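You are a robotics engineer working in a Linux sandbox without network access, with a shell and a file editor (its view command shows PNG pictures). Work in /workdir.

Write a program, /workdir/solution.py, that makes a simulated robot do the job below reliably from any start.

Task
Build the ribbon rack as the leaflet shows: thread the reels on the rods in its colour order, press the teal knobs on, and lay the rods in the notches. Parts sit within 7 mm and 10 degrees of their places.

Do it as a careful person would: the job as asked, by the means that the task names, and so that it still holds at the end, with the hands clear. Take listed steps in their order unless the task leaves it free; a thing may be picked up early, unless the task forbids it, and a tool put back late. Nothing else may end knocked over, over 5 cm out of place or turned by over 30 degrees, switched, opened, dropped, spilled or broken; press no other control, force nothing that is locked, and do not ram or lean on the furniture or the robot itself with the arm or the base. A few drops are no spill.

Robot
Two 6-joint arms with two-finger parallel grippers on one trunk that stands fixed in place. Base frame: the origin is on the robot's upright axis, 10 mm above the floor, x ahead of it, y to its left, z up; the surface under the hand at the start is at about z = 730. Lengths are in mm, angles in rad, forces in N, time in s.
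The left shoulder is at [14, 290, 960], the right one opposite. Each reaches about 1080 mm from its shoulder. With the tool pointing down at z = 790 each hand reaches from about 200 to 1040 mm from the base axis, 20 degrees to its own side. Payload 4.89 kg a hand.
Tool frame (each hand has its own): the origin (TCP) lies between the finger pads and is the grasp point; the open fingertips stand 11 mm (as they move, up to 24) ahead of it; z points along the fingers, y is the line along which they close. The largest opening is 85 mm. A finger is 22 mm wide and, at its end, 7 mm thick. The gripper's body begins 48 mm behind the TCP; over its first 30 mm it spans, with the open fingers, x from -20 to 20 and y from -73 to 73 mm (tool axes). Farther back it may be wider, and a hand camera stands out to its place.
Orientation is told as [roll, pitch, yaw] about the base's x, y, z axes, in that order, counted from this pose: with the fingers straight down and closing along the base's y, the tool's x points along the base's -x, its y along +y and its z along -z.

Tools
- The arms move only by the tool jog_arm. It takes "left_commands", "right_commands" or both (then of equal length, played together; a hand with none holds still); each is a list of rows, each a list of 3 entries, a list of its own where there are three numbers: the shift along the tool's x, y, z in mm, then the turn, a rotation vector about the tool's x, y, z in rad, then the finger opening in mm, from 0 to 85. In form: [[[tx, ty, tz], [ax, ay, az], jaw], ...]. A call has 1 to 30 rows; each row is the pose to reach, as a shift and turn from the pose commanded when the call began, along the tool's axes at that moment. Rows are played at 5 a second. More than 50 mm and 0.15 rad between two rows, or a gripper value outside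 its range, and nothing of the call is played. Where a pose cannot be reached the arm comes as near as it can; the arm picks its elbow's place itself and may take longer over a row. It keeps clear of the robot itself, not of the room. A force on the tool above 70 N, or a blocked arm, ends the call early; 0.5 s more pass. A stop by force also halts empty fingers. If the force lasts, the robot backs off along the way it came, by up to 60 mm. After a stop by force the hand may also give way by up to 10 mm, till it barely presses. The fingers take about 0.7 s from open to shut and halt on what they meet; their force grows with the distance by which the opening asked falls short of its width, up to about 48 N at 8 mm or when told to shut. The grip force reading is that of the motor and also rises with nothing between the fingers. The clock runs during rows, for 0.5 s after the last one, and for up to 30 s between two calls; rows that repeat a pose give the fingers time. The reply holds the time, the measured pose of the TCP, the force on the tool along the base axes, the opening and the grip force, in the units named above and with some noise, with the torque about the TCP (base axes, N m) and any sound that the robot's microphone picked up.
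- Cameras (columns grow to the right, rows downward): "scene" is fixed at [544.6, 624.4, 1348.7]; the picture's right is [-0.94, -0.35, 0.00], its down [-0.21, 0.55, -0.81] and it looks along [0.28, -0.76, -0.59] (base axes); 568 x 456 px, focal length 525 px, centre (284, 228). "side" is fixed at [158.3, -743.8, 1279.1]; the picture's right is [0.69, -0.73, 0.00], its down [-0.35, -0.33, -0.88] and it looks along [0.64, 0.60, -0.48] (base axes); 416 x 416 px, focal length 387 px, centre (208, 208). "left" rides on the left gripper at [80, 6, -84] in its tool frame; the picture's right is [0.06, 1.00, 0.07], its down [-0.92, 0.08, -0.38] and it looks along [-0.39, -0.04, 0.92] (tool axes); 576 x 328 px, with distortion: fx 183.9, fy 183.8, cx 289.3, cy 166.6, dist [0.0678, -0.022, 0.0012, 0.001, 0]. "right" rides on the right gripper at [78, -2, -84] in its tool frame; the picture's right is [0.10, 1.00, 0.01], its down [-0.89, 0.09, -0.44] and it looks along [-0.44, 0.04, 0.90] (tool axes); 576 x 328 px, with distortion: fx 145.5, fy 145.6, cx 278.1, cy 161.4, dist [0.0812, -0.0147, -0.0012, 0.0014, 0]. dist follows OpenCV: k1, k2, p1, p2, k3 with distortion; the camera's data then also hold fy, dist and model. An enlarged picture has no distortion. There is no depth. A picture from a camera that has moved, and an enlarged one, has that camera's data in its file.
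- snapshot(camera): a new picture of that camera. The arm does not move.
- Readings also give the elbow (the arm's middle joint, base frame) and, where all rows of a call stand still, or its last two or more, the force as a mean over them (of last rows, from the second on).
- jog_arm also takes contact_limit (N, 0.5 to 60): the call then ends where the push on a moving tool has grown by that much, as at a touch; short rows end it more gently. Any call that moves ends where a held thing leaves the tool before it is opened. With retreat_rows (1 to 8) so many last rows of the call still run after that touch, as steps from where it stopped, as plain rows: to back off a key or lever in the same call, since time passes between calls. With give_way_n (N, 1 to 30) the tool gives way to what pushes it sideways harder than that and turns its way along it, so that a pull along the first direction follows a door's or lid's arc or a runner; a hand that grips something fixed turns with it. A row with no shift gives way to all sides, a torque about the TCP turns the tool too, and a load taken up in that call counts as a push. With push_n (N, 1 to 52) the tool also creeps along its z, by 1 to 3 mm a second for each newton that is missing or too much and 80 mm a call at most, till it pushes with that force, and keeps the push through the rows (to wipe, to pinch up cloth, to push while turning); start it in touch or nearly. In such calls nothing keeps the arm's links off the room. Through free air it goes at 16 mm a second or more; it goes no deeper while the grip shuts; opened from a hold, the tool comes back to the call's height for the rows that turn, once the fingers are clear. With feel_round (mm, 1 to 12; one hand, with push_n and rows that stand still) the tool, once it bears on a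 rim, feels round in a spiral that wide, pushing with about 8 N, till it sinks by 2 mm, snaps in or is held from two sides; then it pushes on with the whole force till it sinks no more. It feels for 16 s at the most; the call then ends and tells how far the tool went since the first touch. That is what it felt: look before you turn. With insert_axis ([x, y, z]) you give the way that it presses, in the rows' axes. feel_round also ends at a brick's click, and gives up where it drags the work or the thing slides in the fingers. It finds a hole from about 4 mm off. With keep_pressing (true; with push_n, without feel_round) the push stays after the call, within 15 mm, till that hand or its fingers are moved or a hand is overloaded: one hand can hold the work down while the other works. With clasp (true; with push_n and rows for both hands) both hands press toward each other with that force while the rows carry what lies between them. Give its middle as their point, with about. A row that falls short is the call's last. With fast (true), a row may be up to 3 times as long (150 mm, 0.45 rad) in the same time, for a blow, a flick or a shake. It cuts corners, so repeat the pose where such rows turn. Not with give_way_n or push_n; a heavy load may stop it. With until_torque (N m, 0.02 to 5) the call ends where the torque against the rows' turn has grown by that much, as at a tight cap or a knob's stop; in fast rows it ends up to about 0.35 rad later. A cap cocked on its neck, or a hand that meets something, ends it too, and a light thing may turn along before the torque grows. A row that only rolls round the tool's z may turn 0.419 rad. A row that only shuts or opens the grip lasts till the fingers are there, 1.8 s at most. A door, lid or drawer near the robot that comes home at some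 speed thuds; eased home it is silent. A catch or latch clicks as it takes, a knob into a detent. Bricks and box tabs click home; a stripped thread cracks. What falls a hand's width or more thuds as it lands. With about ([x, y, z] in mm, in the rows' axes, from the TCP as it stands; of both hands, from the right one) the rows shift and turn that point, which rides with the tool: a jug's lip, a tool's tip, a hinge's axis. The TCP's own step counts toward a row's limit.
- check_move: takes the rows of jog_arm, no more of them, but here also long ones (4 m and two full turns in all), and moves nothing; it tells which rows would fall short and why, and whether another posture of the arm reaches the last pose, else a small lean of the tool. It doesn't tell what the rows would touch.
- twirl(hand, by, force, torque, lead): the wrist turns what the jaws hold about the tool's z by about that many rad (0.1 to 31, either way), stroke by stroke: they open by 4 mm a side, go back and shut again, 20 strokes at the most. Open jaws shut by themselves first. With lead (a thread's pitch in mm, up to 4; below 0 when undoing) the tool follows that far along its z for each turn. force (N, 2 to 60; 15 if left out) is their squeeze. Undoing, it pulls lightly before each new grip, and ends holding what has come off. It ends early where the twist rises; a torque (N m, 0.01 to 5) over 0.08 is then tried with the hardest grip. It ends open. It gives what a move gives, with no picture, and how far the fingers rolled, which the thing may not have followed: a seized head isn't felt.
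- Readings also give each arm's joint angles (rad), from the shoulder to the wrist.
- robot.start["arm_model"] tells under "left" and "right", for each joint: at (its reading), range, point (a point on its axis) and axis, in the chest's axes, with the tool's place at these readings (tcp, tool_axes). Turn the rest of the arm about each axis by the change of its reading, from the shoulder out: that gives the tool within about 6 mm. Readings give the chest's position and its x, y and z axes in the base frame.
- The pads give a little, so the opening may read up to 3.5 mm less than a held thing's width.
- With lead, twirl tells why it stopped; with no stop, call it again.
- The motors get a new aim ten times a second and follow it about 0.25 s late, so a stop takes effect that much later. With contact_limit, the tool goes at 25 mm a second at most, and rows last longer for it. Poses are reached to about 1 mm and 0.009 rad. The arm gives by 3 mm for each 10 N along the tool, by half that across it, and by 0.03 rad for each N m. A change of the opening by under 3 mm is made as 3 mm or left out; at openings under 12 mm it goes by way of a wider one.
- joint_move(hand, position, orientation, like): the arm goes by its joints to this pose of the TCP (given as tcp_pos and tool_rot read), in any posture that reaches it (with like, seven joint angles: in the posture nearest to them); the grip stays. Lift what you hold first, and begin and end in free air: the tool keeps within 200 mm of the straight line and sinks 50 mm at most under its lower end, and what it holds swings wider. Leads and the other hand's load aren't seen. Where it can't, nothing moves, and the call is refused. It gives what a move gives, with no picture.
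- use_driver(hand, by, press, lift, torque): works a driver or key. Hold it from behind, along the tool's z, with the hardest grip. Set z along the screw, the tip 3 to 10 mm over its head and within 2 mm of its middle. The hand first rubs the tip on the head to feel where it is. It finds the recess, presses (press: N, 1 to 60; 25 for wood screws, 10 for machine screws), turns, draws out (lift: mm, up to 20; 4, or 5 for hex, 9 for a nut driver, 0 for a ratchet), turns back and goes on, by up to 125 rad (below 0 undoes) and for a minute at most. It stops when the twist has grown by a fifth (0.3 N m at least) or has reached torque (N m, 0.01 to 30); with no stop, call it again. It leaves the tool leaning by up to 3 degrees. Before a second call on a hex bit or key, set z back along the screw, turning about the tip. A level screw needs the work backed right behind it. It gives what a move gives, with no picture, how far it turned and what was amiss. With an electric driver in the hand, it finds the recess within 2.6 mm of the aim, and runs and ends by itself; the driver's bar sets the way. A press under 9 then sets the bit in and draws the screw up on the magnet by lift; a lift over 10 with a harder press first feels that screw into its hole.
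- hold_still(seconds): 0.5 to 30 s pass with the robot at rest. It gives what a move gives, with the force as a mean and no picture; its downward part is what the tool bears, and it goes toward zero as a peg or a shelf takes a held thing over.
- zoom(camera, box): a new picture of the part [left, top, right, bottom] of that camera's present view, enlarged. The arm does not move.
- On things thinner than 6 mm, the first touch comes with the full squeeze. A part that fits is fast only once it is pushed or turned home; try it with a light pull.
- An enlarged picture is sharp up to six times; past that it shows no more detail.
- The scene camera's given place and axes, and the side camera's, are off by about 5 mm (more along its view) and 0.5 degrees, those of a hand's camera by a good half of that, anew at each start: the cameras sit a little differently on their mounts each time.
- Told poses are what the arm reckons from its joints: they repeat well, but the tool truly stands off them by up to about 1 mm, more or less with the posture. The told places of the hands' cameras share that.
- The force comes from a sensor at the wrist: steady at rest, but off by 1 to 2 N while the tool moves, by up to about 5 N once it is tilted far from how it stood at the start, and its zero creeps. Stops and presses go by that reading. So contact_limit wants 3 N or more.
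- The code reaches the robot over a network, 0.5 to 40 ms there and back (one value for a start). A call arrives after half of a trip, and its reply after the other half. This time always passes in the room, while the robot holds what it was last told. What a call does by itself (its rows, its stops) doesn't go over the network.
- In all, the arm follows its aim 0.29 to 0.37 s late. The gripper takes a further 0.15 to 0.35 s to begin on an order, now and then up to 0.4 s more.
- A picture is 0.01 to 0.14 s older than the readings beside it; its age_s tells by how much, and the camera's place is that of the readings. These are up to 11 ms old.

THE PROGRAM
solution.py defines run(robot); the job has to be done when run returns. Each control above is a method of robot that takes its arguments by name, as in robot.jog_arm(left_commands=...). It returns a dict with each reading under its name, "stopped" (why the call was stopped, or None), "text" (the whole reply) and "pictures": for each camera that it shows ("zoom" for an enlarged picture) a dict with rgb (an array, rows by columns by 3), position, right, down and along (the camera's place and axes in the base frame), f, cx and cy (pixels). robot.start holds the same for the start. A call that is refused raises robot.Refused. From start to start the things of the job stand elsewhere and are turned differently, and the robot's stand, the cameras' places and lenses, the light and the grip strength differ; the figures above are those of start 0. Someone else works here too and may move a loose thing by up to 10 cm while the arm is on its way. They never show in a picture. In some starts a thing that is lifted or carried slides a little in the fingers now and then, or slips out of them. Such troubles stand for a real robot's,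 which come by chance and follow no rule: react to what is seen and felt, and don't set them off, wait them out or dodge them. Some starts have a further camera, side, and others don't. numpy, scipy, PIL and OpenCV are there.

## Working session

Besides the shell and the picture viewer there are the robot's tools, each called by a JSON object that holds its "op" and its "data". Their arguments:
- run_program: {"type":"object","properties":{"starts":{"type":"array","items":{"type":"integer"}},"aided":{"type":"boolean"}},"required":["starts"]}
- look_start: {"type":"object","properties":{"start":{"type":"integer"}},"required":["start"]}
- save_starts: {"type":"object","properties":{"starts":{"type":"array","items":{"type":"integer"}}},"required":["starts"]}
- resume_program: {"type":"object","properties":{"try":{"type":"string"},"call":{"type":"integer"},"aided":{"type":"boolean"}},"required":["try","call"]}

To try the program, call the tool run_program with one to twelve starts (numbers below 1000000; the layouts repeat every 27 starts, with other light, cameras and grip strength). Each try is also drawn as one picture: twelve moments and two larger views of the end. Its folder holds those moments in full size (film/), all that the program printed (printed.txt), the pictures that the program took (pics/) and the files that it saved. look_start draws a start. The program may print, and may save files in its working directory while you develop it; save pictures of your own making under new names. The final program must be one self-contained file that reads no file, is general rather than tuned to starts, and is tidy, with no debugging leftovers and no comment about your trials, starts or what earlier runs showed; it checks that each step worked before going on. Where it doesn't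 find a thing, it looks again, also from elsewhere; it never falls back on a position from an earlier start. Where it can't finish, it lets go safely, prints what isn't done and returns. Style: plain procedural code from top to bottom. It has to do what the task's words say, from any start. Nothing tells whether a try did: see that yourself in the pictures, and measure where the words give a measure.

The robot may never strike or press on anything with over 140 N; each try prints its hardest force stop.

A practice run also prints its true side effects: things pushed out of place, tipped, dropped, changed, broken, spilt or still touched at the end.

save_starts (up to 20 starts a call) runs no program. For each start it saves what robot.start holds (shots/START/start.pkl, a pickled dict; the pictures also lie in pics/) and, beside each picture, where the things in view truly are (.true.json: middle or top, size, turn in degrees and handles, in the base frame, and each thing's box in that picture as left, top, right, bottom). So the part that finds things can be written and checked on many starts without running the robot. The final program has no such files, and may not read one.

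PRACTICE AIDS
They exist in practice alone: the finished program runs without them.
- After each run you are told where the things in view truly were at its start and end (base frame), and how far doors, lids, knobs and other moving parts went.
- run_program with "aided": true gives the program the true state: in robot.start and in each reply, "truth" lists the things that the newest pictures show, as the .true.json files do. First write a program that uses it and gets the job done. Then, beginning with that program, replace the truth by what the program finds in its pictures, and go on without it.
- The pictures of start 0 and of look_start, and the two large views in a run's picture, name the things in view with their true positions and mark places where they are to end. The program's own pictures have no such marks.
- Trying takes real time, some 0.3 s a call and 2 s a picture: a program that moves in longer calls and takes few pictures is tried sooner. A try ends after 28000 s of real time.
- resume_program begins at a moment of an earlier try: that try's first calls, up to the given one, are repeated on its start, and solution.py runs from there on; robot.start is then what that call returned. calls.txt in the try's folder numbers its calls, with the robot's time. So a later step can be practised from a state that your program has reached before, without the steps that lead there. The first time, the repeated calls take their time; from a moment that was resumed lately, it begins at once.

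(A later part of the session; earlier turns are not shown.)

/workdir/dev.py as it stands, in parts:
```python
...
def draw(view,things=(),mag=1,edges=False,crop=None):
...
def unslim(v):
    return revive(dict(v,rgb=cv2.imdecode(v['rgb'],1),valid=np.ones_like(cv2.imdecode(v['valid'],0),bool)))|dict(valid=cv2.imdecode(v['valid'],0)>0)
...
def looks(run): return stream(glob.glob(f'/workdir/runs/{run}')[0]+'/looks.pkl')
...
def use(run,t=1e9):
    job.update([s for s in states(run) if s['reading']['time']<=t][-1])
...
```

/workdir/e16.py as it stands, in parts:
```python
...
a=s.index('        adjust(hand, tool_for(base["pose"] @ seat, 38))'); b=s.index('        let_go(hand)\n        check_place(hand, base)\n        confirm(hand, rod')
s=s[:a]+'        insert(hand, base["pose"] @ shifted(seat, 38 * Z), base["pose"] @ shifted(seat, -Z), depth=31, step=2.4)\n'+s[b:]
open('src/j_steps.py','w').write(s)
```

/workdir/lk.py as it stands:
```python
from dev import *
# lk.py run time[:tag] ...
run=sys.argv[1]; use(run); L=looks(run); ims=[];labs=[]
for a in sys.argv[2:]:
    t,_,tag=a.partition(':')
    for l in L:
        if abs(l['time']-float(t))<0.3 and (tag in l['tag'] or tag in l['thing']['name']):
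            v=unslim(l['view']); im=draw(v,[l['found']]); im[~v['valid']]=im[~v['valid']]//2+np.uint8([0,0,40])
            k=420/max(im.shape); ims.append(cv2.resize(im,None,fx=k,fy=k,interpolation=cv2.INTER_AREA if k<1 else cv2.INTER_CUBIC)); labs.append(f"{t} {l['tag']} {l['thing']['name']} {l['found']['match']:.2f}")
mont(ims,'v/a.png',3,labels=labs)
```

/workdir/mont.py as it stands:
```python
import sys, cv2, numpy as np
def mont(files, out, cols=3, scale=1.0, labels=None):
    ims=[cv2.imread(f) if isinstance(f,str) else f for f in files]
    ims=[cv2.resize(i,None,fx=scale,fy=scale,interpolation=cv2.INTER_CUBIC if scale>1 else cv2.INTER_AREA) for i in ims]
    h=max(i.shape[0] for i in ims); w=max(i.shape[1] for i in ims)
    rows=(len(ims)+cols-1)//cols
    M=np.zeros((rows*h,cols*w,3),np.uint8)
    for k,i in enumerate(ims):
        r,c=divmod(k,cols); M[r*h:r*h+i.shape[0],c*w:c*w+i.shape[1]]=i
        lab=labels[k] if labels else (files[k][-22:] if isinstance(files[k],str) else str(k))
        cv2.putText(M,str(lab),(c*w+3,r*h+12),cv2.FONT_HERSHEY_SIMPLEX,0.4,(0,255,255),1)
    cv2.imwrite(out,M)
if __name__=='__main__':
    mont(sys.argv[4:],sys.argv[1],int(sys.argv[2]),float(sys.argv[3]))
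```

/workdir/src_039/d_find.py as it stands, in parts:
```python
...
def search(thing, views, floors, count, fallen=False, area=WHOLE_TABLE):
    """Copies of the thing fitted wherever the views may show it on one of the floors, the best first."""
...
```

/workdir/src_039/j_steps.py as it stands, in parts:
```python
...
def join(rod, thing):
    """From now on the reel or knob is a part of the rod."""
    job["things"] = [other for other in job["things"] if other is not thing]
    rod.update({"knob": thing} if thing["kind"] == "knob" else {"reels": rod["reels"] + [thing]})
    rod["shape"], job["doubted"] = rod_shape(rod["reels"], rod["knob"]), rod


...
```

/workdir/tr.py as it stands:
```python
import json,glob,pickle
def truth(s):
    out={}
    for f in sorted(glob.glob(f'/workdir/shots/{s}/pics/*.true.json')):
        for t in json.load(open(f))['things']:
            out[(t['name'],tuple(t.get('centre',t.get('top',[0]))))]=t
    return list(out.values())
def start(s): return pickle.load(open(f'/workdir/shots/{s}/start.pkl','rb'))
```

{"op": "run_program", "data": {"starts": [92,96,73,15,51,91,76,97,98,99,100,101], "aided": true}}

```text
start 92: the program ran to its end; ended at 712 s after 469 calls; force stops 0; side effects: none; picture: runs/041_start92/film.png
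truly, at the start (base frame, mm): ribbon rack base middle [694.0, 65.0, 745.0], turned 23.0 degrees; rack side middle [693.0, 344.0, 795.0], turned 106.0 degrees; reel rod middle [443.0, 297.0, 817.0], turned -86.0 degrees; pink twine reel middle [542.0, 296.0, 752.0], turned 85.0 degrees; yellow twine reel middle [480.0, 226.0, 752.0], turned -36.0 degrees; green twine reel middle [559.0, -315.0, 752.0], turned 117.0 degrees; blue twine reel middle [813.0, -244.0, 752.0], turned -140.0 degrees; purple twine reel middle [731.0, -249.0, 752.0], turned 60.0 degrees; red twine reel middle [534.0, 193.0, 752.0], turned 112.0 degrees; rack side middle [775.0, -198.0, 795.0], turned 94.0 degrees; reel rod middle [608.0, -112.0, 817.0], turned 58.0 degrees; blue ribbon reel middle [698.0, -344.0, 749.0], turned 56.0 degrees; red ribbon reel middle [780.0, 337.0, 750.0], turned 117.0 degrees; yellow ribbon reel middle [722.0, -90.0, 752.0], turned -144.0 degrees; purple ribbon reel middle [640.0, 456.0, 752.0], turned 114.0 degrees; pink ribbon reel middle [621.0, -252.0, 752.0], turned -51.0 degrees
truly, at the end (base frame, mm): ribbon rack base middle [694.0, 65.0, 745.0], turned 23.0 degrees; rack side middle [753.0, 90.0, 791.0], turned 113.0 degrees; reel rod middle [674.0, 94.0, 826.0], turned 114.0 degrees; pink twine reel middle [666.0, 13.0, 791.0], turned 114.0 degrees; yellow twine reel middle [682.0, 20.0, 791.0], turned 113.0 degrees; green twine reel middle [698.0, 27.0, 791.0], turned 114.0 degrees; blue twine reel middle [714.0, 35.0, 791.0], turned -66.0 degrees; purple twine reel middle [730.0, 42.0, 791.0], turned 114.0 degrees; red twine reel middle [746.0, 49.0, 791.0], turned 114.0 degrees; rack side middle [636.0, 39.0, 791.0], turned 113.0 degrees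; reel rod middle [700.0, 28.0, 792.0], turned 114.0 degrees; blue ribbon reel middle [640.0, 79.0, 825.0], turned 114.0 degrees; red ribbon reel middle [656.0, 86.0, 825.0], turned -66.0 degrees; yellow ribbon reel middle [672.0, 93.0, 825.0], turned 114.0 degrees; purple ribbon reel middle [688.0, 100.0, 825.0], turned -66.0 degrees; pink ribbon reel middle [705.0, 107.0, 825.0], turned 114.0 degrees
The ribbon rack is built.

start 96: the program ran to its end; ended at 774 s after 486 calls; force stops 0; side effects: none; picture: runs/041_start96/film.png
truly, at the start (base frame, mm): ribbon rack base middle [759.0, -74.0, 749.0], turned -174.0 degrees; rack side middle [809.0, 218.0, 800.0], turned 92.0 degrees; reel rod middle [637.0, 436.0, 750.0], turned -168.0 degrees; pink twine reel middle [803.0, 91.0, 755.0], turned 66.0 degrees; yellow twine reel middle [630.0, -260.0, 757.0], turned -89.0 degrees; green twine reel middle [565.0, 324.0, 757.0], turned -92.0 degrees; blue twine reel middle [831.0, -196.0, 757.0], turned -68.0 degrees; purple twine reel middle [850.0, 252.0, 757.0], turned -119.0 degrees; red twine reel middle [770.0, -264.0, 757.0], turned -67.0 degrees; rack side middle [855.0, -312.0, 800.0], turned -82.0 degrees; reel rod middle [674.0, -403.0, 821.0], turned -31.0 degrees; blue ribbon reel middle [710.0, 332.0, 757.0], turned -90.0 degrees; red ribbon reel middle [613.0, -389.0, 757.0], turned 107.0 degrees; yellow ribbon reel middle [784.0, -460.0, 754.0], turned 90.0 degrees; purple ribbon reel middle [541.0, 204.0, 757.0], turned -162.0 degrees; pink ribbon reel middle [591.0, -198.0, 749.0], turned 127.0 degrees
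truly, at the end (base frame, mm): ribbon rack base middle [759.0, -73.0, 749.0], turned -174.0 degrees; rack side middle [696.0, -81.0, 795.0], turned -83.0 degrees; reel rod middle [762.0, -38.0, 797.0], turned 96.0 degrees; pink twine reel middle [799.0, -35.0, 796.0], turned 96.0 degrees; yellow twine reel middle [781.0, -36.0, 796.0], turned -84.0 degrees; green twine reel middle [764.0, -38.0, 796.0], turned -84.0 degrees; blue twine reel middle [746.0, -40.0, 796.0], turned 96.0 degrees; purple twine reel middle [728.0, -42.0, 796.0], turned -84.0 degrees; red twine reel middle [711.0, -44.0, 796.0], turned 96.0 degrees; rack side middle [822.0, -67.0, 795.0], turned -84.0 degrees; reel rod middle [771.0, -107.0, 831.0], turned -84.0 degrees; blue ribbon reel middle [808.0, -104.0, 830.0], turned -84.0 degrees; red ribbon reel middle [791.0, -105.0, 830.0], turned 96.0 degrees; yellow ribbon reel middle [773.0, -107.0, 830.0], turned 96.0 degrees; purple ribbon reel middle [756.0, -109.0, 830.0], turned 96.0 degrees; pink ribbon reel middle [738.0, -111.0, 830.0], turned 96.0 degrees
Trouble: the yellow twine reel is not where it was expected
The ribbon rack is built.

start 73: the program ran to its end; ended at 777 s after 506 calls; force stops 0; side effects: none; picture: runs/041_start73/film.png
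truly, at the start (base frame, mm): ribbon rack base middle [722.0, -33.0, 743.0], turned 106.0 degrees; rack side middle [800.0, 294.0, 793.0], turned 106.0 degrees; reel rod middle [560.0, 267.0, 815.0], turned 37.0 degrees; pink twine reel middle [585.0, -333.0, 751.0], turned 165.0 degrees; yellow twine reel middle [667.0, -211.0, 751.0], turned -60.0 degrees; green twine reel middle [707.0, 365.0, 751.0], turned -17.0 degrees; blue twine reel middle [711.0, -401.0, 751.0], turned -87.0 degrees; purple twine reel middle [529.0, 168.0, 747.0], turned 72.0 degrees; red twine reel middle [620.0, 196.0, 751.0], turned -65.0 degrees; rack side middle [854.0, -278.0, 793.0], turned 97.0 degrees; reel rod middle [638.0, -321.0, 815.0], turned -113.0 degrees; blue ribbon reel middle [613.0, 348.0, 751.0], turned -55.0 degrees; red ribbon reel middle [714.0, -270.0, 751.0], turned 27.0 degrees; yellow ribbon reel middle [801.0, -352.0, 751.0], turned -9.0 degrees; purple ribbon reel middle [614.0, 135.0, 751.0], turned -39.0 degrees; pink ribbon reel middle [575.0, -228.0, 751.0], turned -9.0 degrees
truly, at the end (base frame, mm): ribbon rack base middle [723.0, -34.0, 743.0], turned 105.0 degrees; rack side middle [705.0, 27.0, 789.0], turned -164.0 degrees; reel rod middle [691.0, -52.0, 824.0], turned -164.0 degrees; pink twine reel middle [767.0, -68.0, 789.0], turned 15.0 degrees; yellow twine reel middle [763.0, -51.0, 789.0], turned -165.0 degrees; green twine reel middle [758.0, -34.0, 789.0], turned -165.0 degrees; blue twine reel middle [754.0, -17.0, 789.0], turned -165.0 degrees; purple twine reel middle [749.0, -1.0, 789.0], turned 15.0 degrees; red twine reel middle [744.0, 16.0, 789.0], turned -165.0 degrees; rack side middle [739.0, -95.0, 789.0], turned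 -164.0 degrees; reel rod middle [758.0, -32.0, 790.0], turned -165.0 degrees; blue ribbon reel middle [701.0, -87.0, 823.0], turned -164.0 degrees; red ribbon reel middle [697.0, -70.0, 823.0], turned 15.0 degrees; yellow ribbon reel middle [692.0, -53.0, 823.0], turned 16.0 degrees; purple ribbon reel middle [687.0, -37.0, 823.0], turned -164.0 degrees; pink ribbon reel middle [682.0, -20.0, 823.0], turned -164.0 degrees
Trouble: the yellow ribbon reel slipped out of the fingers
The ribbon rack is built.

start 15: the program ran to its end; ended at 722 s after 452 calls; force stops 0; side effects: none; picture: runs/041_start15/film.png
truly, at the start (base frame, mm): ribbon rack base middle [759.0, -74.0, 749.0], turned -174.0 degrees; rack side middle [809.0, 218.0, 800.0], turned 92.0 degrees; reel rod middle [636.0, 439.0, 750.0], turned -168.0 degrees; pink twine reel middle [803.0, 91.0, 755.0], turned 66.0 degrees; yellow twine reel middle [630.0, -260.0, 757.0], turned -89.0 degrees; green twine reel middle [565.0, 324.0, 757.0], turned -92.0 degrees; blue twine reel middle [831.0, -196.0, 757.0], turned -68.0 degrees; purple twine reel middle [850.0, 252.0, 757.0], turned -119.0 degrees; red twine reel middle [770.0, -264.0, 757.0], turned -67.0 degrees; rack side middle [855.0, -312.0, 800.0], turned -82.0 degrees; reel rod middle [674.0, -403.0, 821.0], turned -31.0 degrees; blue ribbon reel middle [710.0, 332.0, 757.0], turned -90.0 degrees; red ribbon reel middle [613.0, -389.0, 757.0], turned 107.0 degrees; yellow ribbon reel middle [784.0, -460.0, 754.0], turned 90.0 degrees; purple ribbon reel middle [541.0, 204.0, 757.0], turned -162.0 degrees; pink ribbon reel middle [591.0, -198.0, 749.0], turned 127.0 degrees
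truly, at the end (base frame, mm): ribbon rack base middle [759.0, -73.0, 749.0], turned -173.0 degrees; rack side middle [695.0, -80.0, 795.0], turned -84.0 degrees; reel rod middle [770.0, -107.0, 831.0], turned -84.0 degrees; pink twine reel middle [799.0, -34.0, 796.0], turned 97.0 degrees; yellow twine reel middle [782.0, -36.0, 796.0], turned -83.0 degrees; green twine reel middle [765.0, -38.0, 796.0], turned -83.0 degrees; blue twine reel middle [747.0, -40.0, 796.0], turned -83.0 degrees; purple twine reel middle [730.0, -42.0, 796.0], turned -83.0 degrees; red twine reel middle [712.0, -43.0, 796.0], turned 97.0 degrees; rack side middle [823.0, -66.0, 795.0], turned -84.0 degrees; reel rod middle [763.0, -38.0, 797.0], turned 97.0 degrees; blue ribbon reel middle [806.0, -104.0, 830.0], turned -84.0 degrees; red ribbon reel middle [789.0, -105.0, 830.0], turned 97.0 degrees; yellow ribbon reel middle [771.0, -107.0, 830.0], turned 97.0 degrees; purple ribbon reel middle [753.0, -109.0, 830.0], turned 97.0 degrees; pink ribbon reel middle [736.0, -111.0, 830.0], turned 97.0 degrees
The ribbon rack is built.

start 51: the program ran to its end; ended at 1108 s after 670 calls; force stops 0; side effects: none; picture: runs/041_start51/film.png
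truly, at the start (base frame, mm): ribbon rack base middle [653.0, -89.0, 757.0], turned -81.0 degrees; rack side middle [747.0, 181.0, 806.0], turned 85.0 degrees; reel rod middle [775.0, 132.0, 827.0], turned 142.0 degrees; pink twine reel middle [678.0, 129.0, 764.0], turned 42.0 degrees; yellow twine reel middle [483.0, -490.0, 760.0], turned 76.0 degrees; green twine reel middle [684.0, 245.0, 764.0], turned 98.0 degrees; blue twine reel middle [485.0, -251.0, 764.0], turned 42.0 degrees; purple twine reel middle [589.0, 45.0, 757.0], turned -58.0 degrees; red twine reel middle [628.0, -272.0, 764.0], turned -94.0 degrees; rack side middle [724.0, -407.0, 806.0], turned 77.0 degrees; reel rod middle [580.0, -354.0, 827.0], turned -162.0 degrees; blue ribbon reel middle [749.0, -218.0, 757.0], turned -142.0 degrees; red ribbon reel middle [683.0, 317.0, 762.0], turned 126.0 degrees; yellow ribbon reel middle [776.0, -391.0, 763.0], turned 87.0 degrees; purple ribbon reel middle [457.0, 187.0, 761.0], turned 151.0 degrees; pink ribbon reel middle [596.0, 185.0, 764.0], turned 90.0 degrees
truly, at the end (base frame, mm): ribbon rack base middle [708.0, -85.0, 757.0], turned -87.0 degrees; rack side middle [705.0, -21.0, 802.0], turned 3.0 degrees; reel rod middle [549.0, -95.0, 766.0], turned 75.0 degrees; pink twine reel middle [517.0, -87.0, 766.0], turned -104.0 degrees; yellow twine reel middle [534.0, -90.0, 766.0], turned 76.0 degrees; green twine reel middle [550.0, -95.0, 766.0], turned 75.0 degrees; blue twine reel middle [567.0, -99.0, 766.0], turned 75.0 degrees; purple twine reel middle [583.0, -104.0, 766.0], turned -105.0 degrees; red twine reel middle [600.0, -108.0, 766.0], turned -105.0 degrees; rack side middle [712.0, -147.0, 801.0], turned 3.0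 degrees; reel rod middle [743.0, -73.0, 836.0], turned 3.0 degrees; blue ribbon reel middle [741.0, -37.0, 835.0], turned 3.0 degrees; red ribbon reel middle [742.0, -54.0, 835.0], turned 3.0 degrees; yellow ribbon reel middle [743.0, -74.0, 835.0], turned 4.0 degrees; purple ribbon reel middle [744.0, -91.0, 835.0], turned 4.0 degrees; pink ribbon reel middle [745.0, -109.0, 835.0], turned 3.0 degrees
Trouble: the yellow twine reel is not where it was expected
Trouble: the second knob is not where it was expected
Trouble: the hand met something on its way
Trouble: the twine rod is not where it was expected
Trouble: the base is not where it was expected
Trouble: the twine rod is not where it was expected
Trouble: the base is not where it was expected
Trouble: the hand met something on its way
Trouble: the twine rod is not where it was expected
Not done: lay the twine rod into its notches

start 91: the program ran to its end; ended at 789 s after 552 calls; force stops 0; side effects: none; picture: runs/041_start91/film.png
truly, at the start (base frame, mm): ribbon rack base middle [771.0, 52.0, 748.0], turned 12.0 degrees; rack side middle [876.0, 353.0, 800.0], turned 96.0 degrees; reel rod middle [762.0, 276.0, 822.0], turned -17.0 degrees; pink twine reel middle [936.0, 380.0, 753.0], turned -148.0 degrees; yellow twine reel middle [920.0, -296.0, 756.0], turned -67.0 degrees; green twine reel middle [842.0, -291.0, 756.0], turned -34.0 degrees; blue twine reel middle [661.0, 229.0, 756.0], turned 53.0 degrees; purple twine reel middle [781.0, 398.0, 756.0], turned -108.0 degrees; red twine reel middle [736.0, -154.0, 756.0], turned -141.0 degrees; rack side middle [902.0, -190.0, 800.0], turned 97.0 degrees; reel rod middle [773.0, -196.0, 822.0], turned 106.0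 degrees; blue ribbon reel middle [624.0, -199.0, 756.0], turned -161.0 degrees; red ribbon reel middle [600.0, 406.0, 756.0], turned -67.0 degrees; yellow ribbon reel middle [943.0, -181.0, 756.0], turned -149.0 degrees; purple ribbon reel middle [677.0, 452.0, 756.0], turned -109.0 degrees; pink ribbon reel middle [635.0, -128.0, 756.0], turned 99.0 degrees
truly, at the end (base frame, mm): ribbon rack base middle [772.0, 52.0, 748.0], turned 12.0 degrees; rack side middle [835.0, 66.0, 795.0], turned 102.0 degrees; reel rod middle [757.0, 85.0, 832.0], turned 103.0 degrees; pink twine reel middle [734.0, 7.0, 796.0], turned 103.0 degrees; yellow twine reel middle [752.0, 10.0, 796.0], turned -77.0 degrees; green twine reel middle [769.0, 14.0, 796.0], turned -77.0 degrees; blue twine reel middle [787.0, 19.0, 796.0], turned -77.0 degrees; purple twine reel middle [804.0, 23.0, 796.0], turned -77.0 degrees; red twine reel middle [822.0, 27.0, 796.0], turned -77.0 degrees; rack side middle [708.0, 38.0, 795.0], turned 102.0 degrees; reel rod middle [771.0, 15.0, 797.0], turned 103.0 degrees; blue ribbon reel middle [720.0, 76.0, 831.0], turned 103.0 degrees; red ribbon reel middle [737.0, 80.0, 831.0], turned 103.0 degrees; yellow ribbon reel middle [755.0, 84.0, 831.0], turned -77.0 degrees; purple ribbon reel middle [772.0, 88.0, 831.0], turned 102.0 degrees; pink ribbon reel middle [790.0, 92.0, 831.0], turned -77.0 degrees
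The ribbon rack is built.

start 76: the program ran to its end; ended at 774 s after 478 calls; force stops 0; side effects: none; picture: runs/041_start76/film.png
truly, at the start (base frame, mm): ribbon rack base middle [778.0, -39.0, 750.0], turned -11.0 degrees; rack side middle [824.0, 266.0, 799.0], turned 112.0 degrees; reel rod middle [742.0, 355.0, 820.0], turned -62.0 degrees; pink twine reel middle [546.0, 269.0, 758.0], turned 104.0 degrees; yellow twine reel middle [779.0, -186.0, 750.0], turned 162.0 degrees; green twine reel middle [699.0, 222.0, 758.0], turned -100.0 degrees; blue twine reel middle [768.0, -292.0, 758.0], turned -167.0 degrees; purple twine reel middle [584.0, 82.0, 750.0], turned -40.0 degrees; red twine reel middle [810.0, -424.0, 758.0], turned 67.0 degrees; rack side middle [883.0, -311.0, 799.0], turned 98.0 degrees; reel rod middle [831.0, -377.0, 820.0], turned -71.0 degrees; blue ribbon reel middle [622.0, 271.0, 758.0], turned 94.0 degrees; red ribbon reel middle [705.0, 281.0, 758.0], turned -21.0 degrees; yellow ribbon reel middle [657.0, -208.0, 755.0], turned 75.0 degrees; purple ribbon reel middle [658.0, -310.0, 758.0], turned -168.0 degrees; pink ribbon reel middle [657.0, -398.0, 758.0], turned -122.0 degrees
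truly, at the end (base frame, mm): ribbon rack base middle [777.0, -39.0, 750.0], turned -11.0 degrees; rack side middle [715.0, -28.0, 795.0], turned 79.0 degrees; reel rod middle [773.0, -5.0, 830.0], turned -101.0 degrees; pink twine reel middle [728.0, -65.0, 796.0], turned -101.0 degrees; yellow twine reel middle [744.0, -69.0, 796.0], turned -101.0 degrees; green twine reel middle [761.0, -72.0, 796.0], turned 79.0 degrees; blue twine reel middle [778.0, -75.0, 796.0], turned 79.0 degrees; purple twine reel middle [795.0, -78.0, 796.0], turned -101.0 degrees; red twine reel middle [812.0, -82.0, 796.0], turned -101.0 degrees; rack side middle [838.0, -51.0, 795.0], turned 79.0 degrees; reel rod middle [763.0, -72.0, 797.0], turned -101.0 degrees; blue ribbon reel middle [738.0, 2.0, 829.0], turned 79.0 degrees; red ribbon reel middle [755.0, -1.0, 829.0], turned -101.0 degrees; yellow ribbon reel middle [772.0, -4.0, 829.0], turned 79.0 degrees; purple ribbon reel middle [788.0, -8.0, 829.0], turned -101.0 degrees; pink ribbon reel middle [805.0, -11.0, 829.0], turned -101.0 degrees
The ribbon rack is built.

start 97: the program ran to its end; ended at 806 s after 511 calls; force stops 0; side effects: none; picture: runs/041_start97/film.png
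truly, at the start (base frame, mm): ribbon rack base middle [622.0, -6.0, 748.0], turned 83.0 degrees; rack side middle [734.0, 236.0, 797.0], turned 78.0 degrees; reel rod middle [669.0, 289.0, 818.0], turned 102.0 degrees; pink twine reel middle [499.0, 229.0, 755.0], turned 38.0 degrees; yellow twine reel middle [679.0, -304.0, 755.0], turned 49.0 degrees; green twine reel middle [660.0, 177.0, 755.0], turned 67.0 degrees; blue twine reel middle [764.0, -149.0, 748.0], turned 164.0 degrees; purple twine reel middle [748.0, 135.0, 755.0], turned 30.0 degrees; red twine reel middle [538.0, -260.0, 755.0], turned 120.0 degrees; rack side middle [732.0, -284.0, 797.0], turned 78.0 degrees; reel rod middle [781.0, -234.0, 818.0], turned 75.0 degrees; blue ribbon reel middle [476.0, -343.0, 755.0], turned 68.0 degrees; red ribbon reel middle [573.0, 170.0, 755.0], turned 153.0 degrees; yellow ribbon reel middle [489.0, 356.0, 755.0], turned -85.0 degrees; purple ribbon reel middle [543.0, -329.0, 755.0], turned -121.0 degrees; pink ribbon reel middle [619.0, 331.0, 755.0], turned -74.0 degrees
truly, at the end (base frame, mm): ribbon rack base middle [623.0, -7.0, 748.0], turned 83.0 degrees; rack side middle [631.0, 54.0, 793.0], turned 173.0 degrees; reel rod middle [589.0, -10.0, 828.0], turned -8.0 degrees; pink twine reel middle [652.0, -55.0, 793.0], turned -7.0 degrees; yellow twine reel middle [654.0, -38.0, 793.0], turned -7.0 degrees; green twine reel middle [656.0, -21.0, 793.0], turned -7.0 degrees; blue twine reel middle [658.0, -4.0, 793.0], turned -7.0 degrees; purple twine reel middle [660.0, 13.0, 793.0], turned -7.0 degrees; red twine reel middle [662.0, 30.0, 793.0], turned -7.0 degrees; rack side middle [615.0, -69.0, 793.0], turned 173.0 degrees; reel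 rod middle [656.0, -20.0, 794.0], turned -7.0 degrees; blue ribbon reel middle [584.0, -46.0, 827.0], turned -7.0 degrees; red ribbon reel middle [586.0, -29.0, 827.0], turned -7.0 degrees; yellow ribbon reel middle [588.0, -12.0, 827.0], turned -7.0 degrees; purple ribbon reel middle [591.0, 5.0, 827.0], turned -7.0 degrees; pink ribbon reel middle [593.0, 22.0, 827.0], turned 173.0 degrees
Trouble: the purple ribbon reel slipped out of the fingers
Trouble: the ribbon rod slipped out of the fingers
The ribbon rack is built.

start 98: the program ran to its end; ended at 753 s after 472 calls; force stops 0; side effects: none; picture: runs/041_start98/film.png
truly, at the start (base frame, mm): ribbon rack base middle [672.0, -20.0, 741.0], turned -169.0 degrees; rack side middle [777.0, 288.0, 790.0], turned 93.0 degrees; reel rod middle [671.0, 135.0, 803.0], turned -178.0 degrees; pink twine reel middle [626.0, 261.0, 749.0], turned 131.0 degrees; yellow twine reel middle [597.0, -390.0, 749.0], turned -115.0 degrees; green twine reel middle [484.0, 327.0, 741.0], turned 179.0 degrees; blue twine reel middle [822.0, -310.0, 749.0], turned -51.0 degrees; purple twine reel middle [503.0, 165.0, 746.0], turned -81.0 degrees; red twine reel middle [831.0, -122.0, 741.0], turned -79.0 degrees; rack side middle [788.0, -270.0, 790.0], turned 92.0 degrees; reel rod middle [721.0, -332.0, 811.0], turned -13.0 degrees; blue ribbon reel middle [561.0, 253.0, 749.0], turned -77.0 degrees; red ribbon reel middle [612.0, 391.0, 749.0], turned 179.0 degrees; yellow ribbon reel middle [791.0, -376.0, 749.0], turned 174.0 degrees; purple ribbon reel middle [611.0, -300.0, 749.0], turned -66.0 degrees; pink ribbon reel middle [688.0, -386.0, 749.0], turned 29.0 degrees
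truly, at the end (base frame, mm): ribbon rack base middle [673.0, -19.0, 741.0], turned -168.0 degrees; rack side middle [613.0, -31.0, 786.0], turned -78.0 degrees; reel rod middle [689.0, -51.0, 820.0], turned 102.0 degrees; pink twine reel middle [708.0, 23.0, 786.0], turned 101.0 degrees; yellow twine reel middle [691.0, 19.0, 786.0], turned -79.0 degrees; green twine reel middle [675.0, 16.0, 786.0], turned 101.0 degrees; blue twine reel middle [658.0, 13.0, 786.0], turned -79.0 degrees; purple twine reel middle [641.0, 9.0, 786.0], turned -79.0 degrees; red twine reel middle [625.0, 6.0, 786.0], turned -79.0 degrees; rack side middle [734.0, -7.0, 786.0], turned -79.0 degrees; reel rod middle [673.0, 16.0, 787.0], turned 101.0 degrees; blue ribbon reel middle [724.0, -44.0, 819.0], turned -79.0 degrees; red ribbon reel middle [707.0, -47.0, 819.0], turned 102.0 degrees; yellow ribbon reel middle [690.0, -51.0, 819.0], turned 102.0 degrees; purple ribbon reel middle [674.0, -54.0, 819.0], turned -78.0 degrees; pink ribbon reel middle [657.0, -58.0, 819.0], turned 101.0 degrees
The ribbon rack is built.

start 99: the program ran to its end; ended at 785 s after 505 calls; force stops 0; side effects: none; picture: runs/041_start99/film.png
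truly, at the start (base frame, mm): ribbon rack base middle [770.0, 43.0, 754.0], turned -171.0 degrees; rack side middle [793.0, 303.0, 803.0], turned 87.0 degrees; reel rod middle [822.0, 249.0, 823.0], turned -33.0 degrees; pink twine reel middle [765.0, -266.0, 762.0], turned -96.0 degrees; yellow twine reel middle [523.0, -380.0, 754.0], turned -49.0 degrees; green twine reel middle [547.0, 420.0, 762.0], turned -172.0 degrees; blue twine reel middle [761.0, -324.0, 762.0], turned 60.0 degrees; purple twine reel middle [549.0, 211.0, 762.0], turned -73.0 degrees; red twine reel middle [706.0, 253.0, 762.0], turned 45.0 degrees; rack side middle [816.0, -219.0, 803.0], turned 90.0 degrees; reel rod middle [659.0, -120.0, 823.0], turned 129.0 degrees; blue ribbon reel middle [633.0, 299.0, 762.0], turned -74.0 degrees; red ribbon reel middle [590.0, -237.0, 762.0], turned 0.0 degrees; yellow ribbon reel middle [549.0, 354.0, 762.0], turned -160.0 degrees; purple ribbon reel middle [667.0, -283.0, 762.0], turned -113.0 degrees; pink ribbon reel middle [634.0, 384.0, 762.0], turned -159.0 degrees
truly, at the end (base frame, mm): ribbon rack base middle [769.0, 43.0, 754.0], turned -171.0 degrees; rack side middle [829.0, 53.0, 798.0], turned -81.0 degrees; reel rod middle [771.0, 77.0, 800.0], turned -80.0 degrees; pink twine reel middle [806.0, 83.0, 799.0], turned 100.0 degrees; yellow twine reel middle [789.0, 80.0, 799.0], turned -80.0 degrees; green twine reel middle [773.0, 78.0, 799.0], turned 100.0 degrees; blue twine reel middle [756.0, 75.0, 799.0], turned 100.0 degrees; purple twine reel middle [740.0, 72.0, 799.0], turned -80.0 degrees; red twine reel middle [723.0, 69.0, 799.0], turned 100.0 degrees; rack side middle [709.0, 33.0, 798.0], turned -81.0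 degrees; reel rod middle [782.0, 12.0, 832.0], turned -81.0 degrees; blue ribbon reel middle [816.0, 17.0, 831.0], turned -81.0 degrees; red ribbon reel middle [800.0, 14.0, 831.0], turned 99.0 degrees; yellow ribbon reel middle [783.0, 12.0, 831.0], turned -81.0 degrees; purple ribbon reel middle [767.0, 9.0, 831.0], turned 99.0 degrees; pink ribbon reel middle [750.0, 6.0, 831.0], turned -81.0 degrees
Trouble: the ribbon rod slipped out of the fingers
The ribbon rack is built.

start 100: the program ran to its end; ended at 745 s after 478 calls; force stops 0; side effects: none; picture: runs/041_start100/film.png
truly, at the start (base frame, mm): ribbon rack base middle [722.0, -33.0, 743.0], turned 106.0 degrees; rack side middle [800.0, 294.0, 793.0], turned 106.0 degrees; reel rod middle [560.0, 267.0, 815.0], turned 37.0 degrees; pink twine reel middle [585.0, -333.0, 751.0], turned 165.0 degrees; yellow twine reel middle [667.0, -211.0, 751.0], turned -60.0 degrees; green twine reel middle [707.0, 365.0, 751.0], turned -17.0 degrees; blue twine reel middle [711.0, -401.0, 751.0], turned -87.0 degrees; purple twine reel middle [529.0, 168.0, 747.0], turned 72.0 degrees; red twine reel middle [620.0, 196.0, 751.0], turned -65.0 degrees; rack side middle [854.0, -278.0, 793.0], turned 97.0 degrees; reel rod middle [638.0, -321.0, 815.0], turned -113.0 degrees; blue ribbon reel middle [613.0, 348.0, 751.0], turned -55.0 degrees; red ribbon reel middle [714.0, -270.0, 751.0], turned 27.0 degrees; yellow ribbon reel middle [801.0, -352.0, 751.0], turned -9.0 degrees; purple ribbon reel middle [614.0, 135.0, 751.0], turned -39.0 degrees; pink ribbon reel middle [575.0, -228.0, 751.0], turned -9.0 degrees
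truly, at the end (base frame, mm): ribbon rack base middle [722.0, -32.0, 743.0], turned 106.0 degrees; rack side middle [705.0, 29.0, 789.0], turned -164.0 degrees; reel rod middle [759.0, -30.0, 790.0], turned -164.0 degrees; pink twine reel middle [769.0, -66.0, 789.0], turned 16.0 degrees; yellow twine reel middle [764.0, -49.0, 789.0], turned -164.0 degrees; green twine reel middle [760.0, -32.0, 789.0], turned -164.0 degrees; blue twine reel middle [755.0, -15.0, 789.0], turned -164.0 degrees; purple twine reel middle [750.0, 1.0, 789.0], turned -164.0 degrees; red twine reel middle [745.0, 18.0, 789.0], turned -164.0 degrees; rack side middle [740.0, -93.0, 789.0], turned -164.0 degrees; reel rod middle [692.0, -50.0, 824.0], turned -164.0 degrees; blue ribbon reel middle [703.0, -86.0, 823.0], turned -164.0 degrees; red ribbon reel middle [698.0, -69.0, 823.0], turned 16.0 degrees; yellow ribbon reel middle [693.0, -52.0, 823.0], turned 16.0 degrees; purple ribbon reel middle [688.0, -35.0, 823.0], turned 16.0 degrees; pink ribbon reel middle [683.0, -19.0, 823.0], turned 16.0 degrees
The ribbon rack is built.

start 101: the program ran to its end; ended at 752 s after 464 calls; force stops 0; side effects: none; picture: runs/041_start101/film.png
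truly, at the start (base frame, mm): ribbon rack base middle [658.0, -72.0, 747.0], turned 141.0 degrees; rack side middle [838.0, 184.0, 796.0], turned 86.0 degrees; reel rod middle [700.0, 131.0, 818.0], turned 118.0 degrees; pink twine reel middle [649.0, 261.0, 754.0], turned -134.0 degrees; yellow twine reel middle [578.0, -468.0, 747.0], turned -72.0 degrees; green twine reel middle [722.0, 274.0, 754.0], turned 62.0 degrees; blue twine reel middle [651.0, -333.0, 754.0], turned 160.0 degrees; purple twine reel middle [573.0, 74.0, 752.0], turned 133.0 degrees; red twine reel middle [758.0, -271.0, 754.0], turned -53.0 degrees; rack side middle [817.0, -352.0, 796.0], turned 82.0 degrees; reel rod middle [676.0, -476.0, 810.0], turned 110.0 degrees; blue ribbon reel middle [588.0, -312.0, 754.0], turned -147.0 degrees; red ribbon reel middle [801.0, 335.0, 747.0], turned -52.0 degrees; yellow ribbon reel middle [611.0, 185.0, 754.0], turned 143.0 degrees; purple ribbon reel middle [747.0, 79.0, 754.0], turned -72.0 degrees; pink ribbon reel middle [535.0, -241.0, 751.0], turned 179.0 degrees
truly, at the end (base frame, mm): ribbon rack base middle [658.0, -72.0, 747.0], turned 141.0 degrees; rack side middle [610.0, -32.0, 792.0], turned -129.0 degrees; reel rod middle [686.0, -51.0, 794.0], turned 51.0 degrees; pink twine reel middle [714.0, -74.0, 793.0], turned 51.0 degrees; yellow twine reel middle [701.0, -63.0, 793.0], turned -129.0 degrees; green twine reel middle [687.0, -52.0, 793.0], turned 51.0 degrees; blue twine reel middle [674.0, -41.0, 793.0], turned 51.0 degrees; purple twine reel middle [661.0, -30.0, 793.0], turned 51.0 degrees; red twine reel middle [647.0, -19.0, 793.0], turned -129.0 degrees; rack side middle [707.0, -112.0, 792.0], turned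 -129.0 degrees; reel rod middle [642.0, -103.0, 827.0], turned 51.0 degrees; blue ribbon reel middle [671.0, -126.0, 826.0], turned 51.0 degrees; red ribbon reel middle [657.0, -115.0, 826.0], turned 51.0 degrees; yellow ribbon reel middle [644.0, -105.0, 826.0], turned 51.0 degrees; purple ribbon reel middle [630.0, -94.0, 826.0], turned -129.0 degrees; pink ribbon reel middle [617.0, -83.0, 826.0], turned 51.0 degrees
The ribbon rack is built.
```

```bash
cd /workdir; grep -A60 "STEP lay_rod ('ribbon',) 0" runs/041_start51/log.txt | sed 's/  */ /g' | cut -c1-150 | head -75
```

```text
 736.7 STEP lay_rod ('ribbon',) 0 call 487
 736.7 take ribbon rod right 12.76 [608.42 111.95 756. ] 0.0 -55.0
 742.1 place ribbon rod 0.72 [-0.94 -1.4 -0.02]
 742.1 core 0.31 [-0.01 0.05 0.01]
 745.3 place ribbon rod 0.72 [ 0.12 -0.12 -0.03]
 745.3 core 0.41 [0.14 0.05 0. ]
 749.1 width 30.1 30.52 19.0 [-0.39 0.18 -0.38]
 756.6 slipped? 0.3 0.39
 756.6 load ribbon rod 0.3 [-0.33 0.07 0. ] [0.06 0.75 0.08]
 756.6 aside? 0.2 0.7
 756.6 place base 0.7 [-3.45 -6.68 0. ]
 765.5 stop stopped in row 21 (right hand): the force on the tool changed by as much as was asked; the
 765.5 in [-0.06 0.12 3.54] [0. 0. 0.] [1.1, 1.3, 1.2]
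 768.6 place base 0.84 [ 0.23 -0.37 -0.01]
 768.6 place ribbon rod 0.84 [ 0.01 2.69 -0. ]
 768.6 core 0.67 [ 0.01 0.04 -0.01]
 768.6 STEP lay_rod ('twine',) 0 call 503
 768.6 take twine rod right 12.44 [491.25 -56.2 746.74] 0.0 -55.0
 774.5 aside? 0.51 0.53
 774.5 place twine rod 0.51 [-1.97 -1.39 0. ]
 774.5 core 0.35 [-0.14 0.02 0.01]
 778.0 aside? 0.54 0.54
 778.0 place twine rod 0.54 [0.34 0.36 0. ]
 778.0 core 0.39 [-0.14 0.16 0.01]
 782.4 width 30.4 30.52 19.3 [-0.23 0.06 0.42]
 789.5 slipped? 0.23 0.39
 789.5 load twine rod 0.39 [6.88 0.12 3.53] [-0.02 1.13 -0.02]
 789.5 place base 0.78 [ 0.31 0.92 -0.02]
 793.2 stop stopped in row 3 (right hand): the force on the tool changed by as much as was asked; the 
 793.2 TROUBLE the hand met something on its way
 793.2 STEP lay_rod ('twine',) 1 call 514
 812.9 stock [('base', None)]
 822.8 slipped? 0.22 0.46
 822.8 load twine rod 0.46 [ 0.72 -0.79 5.43] [-0.05 0.01 0.47]
 822.8 core 0.17 [-0.12 0.15 0.2 ]
 830.1 down [ 0.98 -0.43 -10.87] [0.7, -1.1, -0.4]
 831.4 ! heard: thud
 833.2 aside? 0.23 0.24
 833.2 place twine rod 0.23 [-0.79 -1.38 -0. ]
 833.2 TROUBLE the twine rod is not where it was expected
 833.2 STEP lay_rod ('twine',) 2 call 540
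 855.4 stock [('base', (0.86, [659.0, -89.0, 767.0], 0)), ('twine rod', (0.91, [374.0, 51.0, 767.0], 90))]
 855.4 take twine rod right 14.27 [374.22 51.3 766.92] 89.51 63.0
 893.5 place twine rod 0.8 [ 0.71 -1.79 -0.06]
 893.5 core 0.76 [ 0.25 -0.18 -0.08]
 897.3 place twine rod 0.77 [-0.5 0.47 -0.02]
 897.3 core 0.69 [ 0.25 -0.11 -0.02]
 901.0 width 30.1 30.52 19.6 [ 0.36 -0.2 0.1 ]
 906.5 slipped? 0.4 0.52
 906.5 load twine rod 0.52 [5.82 0.17 7.6 ] [ 0. -0.82 0.03]
 906.5 core 0.32 [-0.3 2.63 0.02]
 906.5 aside? 0.14 0.53
 906.5 place base 0.14 [-1.59 -0.15 0. ]
 906.5 TROUBLE the base is not where it was expected
 906.5 STEP lay_rod ('twine',) 3 call 570
 922.2 stock [('base', None)]
 929.8 slipped? 0.32 0.5
 929.8 load twine rod 0.5 [35.12 -0.24 18.1 ] [-0.14 -0.32 0.25]
 929.8 core 0.44 [ 0.35 -0.03 -0.07]
 935.5 down [ 0.14 -1.18 -9.68] [0.9, 3.9, 1.2]
 936.8 ! heard: thud
```

```bash
cd /workdir && python - <<'EOF'
import glob,re
for d in sorted(glob.glob('runs/041_*')):
    on=False; out=[]
    for l in open(d+'/log.txt'):
        if 'STEP lay_rod' in l: on=True
        l=re.sub(r'\s+',' ',l).strip()
        if on and re.search(r'load \w+ rod|width|take| in ',l):
            w=l.split(' ',1)[1]
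            if w.startswith('take'): w='| a'+w.split()[-1]
            elif w.startswith('width'): w='F'+w.split()[3]
            elif w.startswith('in'): w='in'+re.findall(r'\[.*?\]',w)[0]
            else: w=w.split(' ',3)[3]; w=w.split()[0]+re.findall(r'\[.*?\]',w)[1]
            out.append(w)
    print(d[14:],' '.join(out)[:330])
EOF
```

```text
100 | a-55.0 F91.9 0.5[ 0.02 -0.07 0.03] in[-0.02 -0.49 1.52] | a-55.0 F90.5 0.8[0.04 0.07 0.07] in[1.3 0.29 0.92]
101 | a-55.0 F28.8 0.48[0.04 0.04 0.06] in[ 0.08 -0.05 1.54] | a-55.0 F33.1 0.53[0.02 0.28 0.03] in[0.91 0.21 1.74]
15 | a-55.0 F45.6 0.51[-0.03 -0.07 -0.04] in[ 0.45 -0.32 0.14] | a-55.0 F45.8 0.49[0.02 0.08 0.03] in[ 0.24 -0.42 0.79]Traceback (most recent call last):
  File "<stdin>", line 12, in <module>
IndexError: list index out of range
```

```bash
cd /workdir && python lk.py 041_start51 756.6:load 756.6:place 789.5:load 789.5:place 822.8:load 906.5:load; grep -h -A12 "STEP lay_rod" runs/041_*/log.txt | grep " load " | awk '{printf "%s ", $5}'; echo;  grep -h -A12 "STEP lay_rod" runs/041_*/log.txt | grep " place base" | sed 's/  */ /g' | cut -d' ' -f5- | tr '\n' ';'; grep "calibrated\| kit" runs/041_start51/log.txt | sed 's/  */ /g'
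```

```text
0.5 0.8 0.48 0.53 0.51 0.49 0.3 0.39 0.46 0.52 0.5 0.38 0.46 0.37 0.66 0.76 0.74 0.84 0.9 0.72 0.82 0.77 0.66 0.61 0.49 0.62 0.46 0.65 0.64 0.84 
0.88 [ 0.4 -1. 0.05];0.92 [-0.63 -0.2 0.01];0.87 [ 0.13 1.36 -0.02];0.86 [-0.04 0.33 -0.03];0.89 [0.59 0.08 0.03];0.85 [-0.16 0.2 0.06];0.88 [-0.15 -0.19 -0.01];0.86 [-0.29 -0.62 -0.03];0.92 [0.77 0.16 0.03];0.9 [ 0.03 -0.55 0.04];0.7 [-3.45 -6.68 0. ];0.78 [ 0.31 0.92 -0.02];0.14 [-1.59 -0.15 0. ];[-0.67 -2.43 -0. ];[-1.04 0.35 -0.03];0.88 [ 0.03 -0.19 0. ];0.9 [ 0.05 -0.32 -0.01];0.8 [-0.06 -0.29 0.03];0.85 [-0.14 0.04 0.01];0.79 [ 0.13 0.26 -0.03];0.82 [-0.54 -0.87 -0.01];0.92 [ 0.3 -0.15 0.04];0.89 [-0.41 0.05 0.03];0.9 [ 0.49 -0.4 -0.01];0.91 [-0.19 -0.01 -0.01];0.8 [-0.96 -0.09 -0. ];0.79 [0.34 0.17 0.01];0.86 [-0.15 0.17 -0.01];0.83 [-0.15 -0.12 -0.01];0.87 [-0. -0.16 -0.02];0.91 [0.55 0.87 0. ];0.92 [0.33 0.37 0.03];0.89 [-1.01 -1.26 -0.02];0.81 [ 0.69 -1.3 0.05];0.79 [-0.72 0.77 0. ];0.86 [0.31 0.12 0.02];0.82 [ 0.57 -0.39 0. ];0.89 [-0.59 -0.22 -0. ];0.88 [-0.17 -0.53 -0. ]; 43.5 calibrated 11 42 0.19 [-0.82 -0.8 3.52 1.31 1.31 4.63 -3.14 -2.98 1.99 2.78 10.17 5.06] 34
 43.5 calibrated 13 51 0.12 [-0.6 -0.19 3.2 1.08 1.19 4.12 -0.32 -0.9 0.07 5.06 2.78 4.44] 31
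 43.5 calibrated 13 50 0.13 [-0.56 0. 3.12 1.23 1.13 4.18 0.47 -1.02 -0.12 4.47 0.97 4.2 ] 30
 43.5 kit 953.87 746.6 0.84
```

View /workdir/v/a.png

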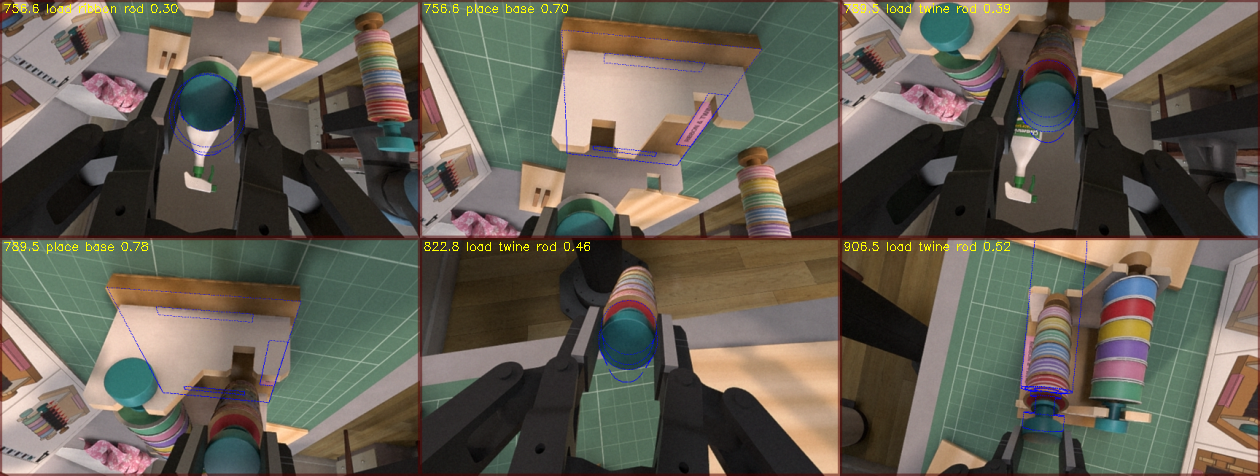

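```bash
cd /workdir; cat > t2.py <<'EOF'
from dev import *
import re
ims=[];labs=[]
for d in sorted(glob.glob('runs/041_*')):
    run=d[5:]; use(run); F=[(float(l.split()[0]),l.split()[4]) for l in open(d+'/log.txt') if ' width ' in l]
    if run.endswith('t51'): continue
    for l in looks(run):
        if l['tag']=='load' and l['thing'].get('knob'):
            im=draw(unslim(l['view']),[l['found']]); h,w=im.shape[:2]; im=im[:,w//2-h//3:w//2+h//3]; k=240/h
            ims.append(cv2.resize(im,None,fx=k,fy=k,interpolation=cv2.INTER_AREA)); labs.append(f"{run[9:]} {l['thing']['name'][0]} F{[f for t,f in F if t<l['time']][-1]} {l['found']['match']:.2f}")
mont(ims,'v/a.png',8,labels=labs)
EOF
python t2.py; grep -h -B4 -A6 "rod slipped" runs/041_start9[79]/log.txt | sed 's/  */ /g' | cut -c1-130; for d in runs/0{30,37,38,39}_*; do grep " width " $d/log.txt | awk '$4<12{m=$5>m?$5:m} END{if(m)printf "%d ", m}'; done | tr ' ' '\n' | sort -n | tr '\n' ' '
```

```text
 701.6 place ribbon rod 0.74 [-0.24 0.36 -0. ]
 701.6 core 0.42 [ 0.11 0.32 -0.01]
 705.0 width 30.1 30.67 48.1 [-0.09 -0.31 -0.1 ]
 707.8 stop stopped in row 5 (right hand): the held thing left the tool; the commanded pose is now the
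 709.2 TROUBLE the ribbon rod slipped out of the fingers
 709.2 STEP lay_rod ('ribbon',) 1 call 459
 727.2 stock [('ribbon rod', (0.98, [609.0, -199.0, 746.0], 0))]
 727.2 take ribbon rod right 12.74 [ 609.23 -198.9 746.27] 0.4 -55.0
 739.1 place ribbon rod 0.74 [ 0.18 0.02 -0.02]
 739.1 core 0.28 [ 0.18 0.09 -0.01]
 742.2 place ribbon rod 0.72 [-0.36 -0.11 -0.03]
--
 667.8 core 0.41 [ 0.21 0.08 -0.02]
 671.6 width 29.6 29.89 21.6 [-0.65 -0.01 0.09]
 674.3 ! heard: thud
 674.3 stop stopped in row 5 (left hand): the held thing left the tool; the commanded pose is now the 
 675.7 TROUBLE the ribbon rod slipped out of the fingers
 675.7 STEP lay_rod ('ribbon',) 1 call 444
 696.6 stock [('ribbon rod', (0.97, [577.0, 38.0, 748.0], 0))]
 696.6 take ribbon rod left 12.96 [577.43 38.23 747.54] 0.44 -55.0
 713.7 place ribbon rod 0.74 [ 0.87 -0.8 -0.02]
 713.7 core 0.28 [-0.15 -0.1 -0.01]
 716.8 place ribbon rod 0.85 [-0.16 -0.2 -0.03]
20 21 22 23 26 26 32 33 33 33 33 35 37 37 37 37 38 39 39 40 44 45 46 46 46 51 54 54 55 57 57 63 67 72 72 74 76 79 84 84 85 87 91 93 96 96 
```

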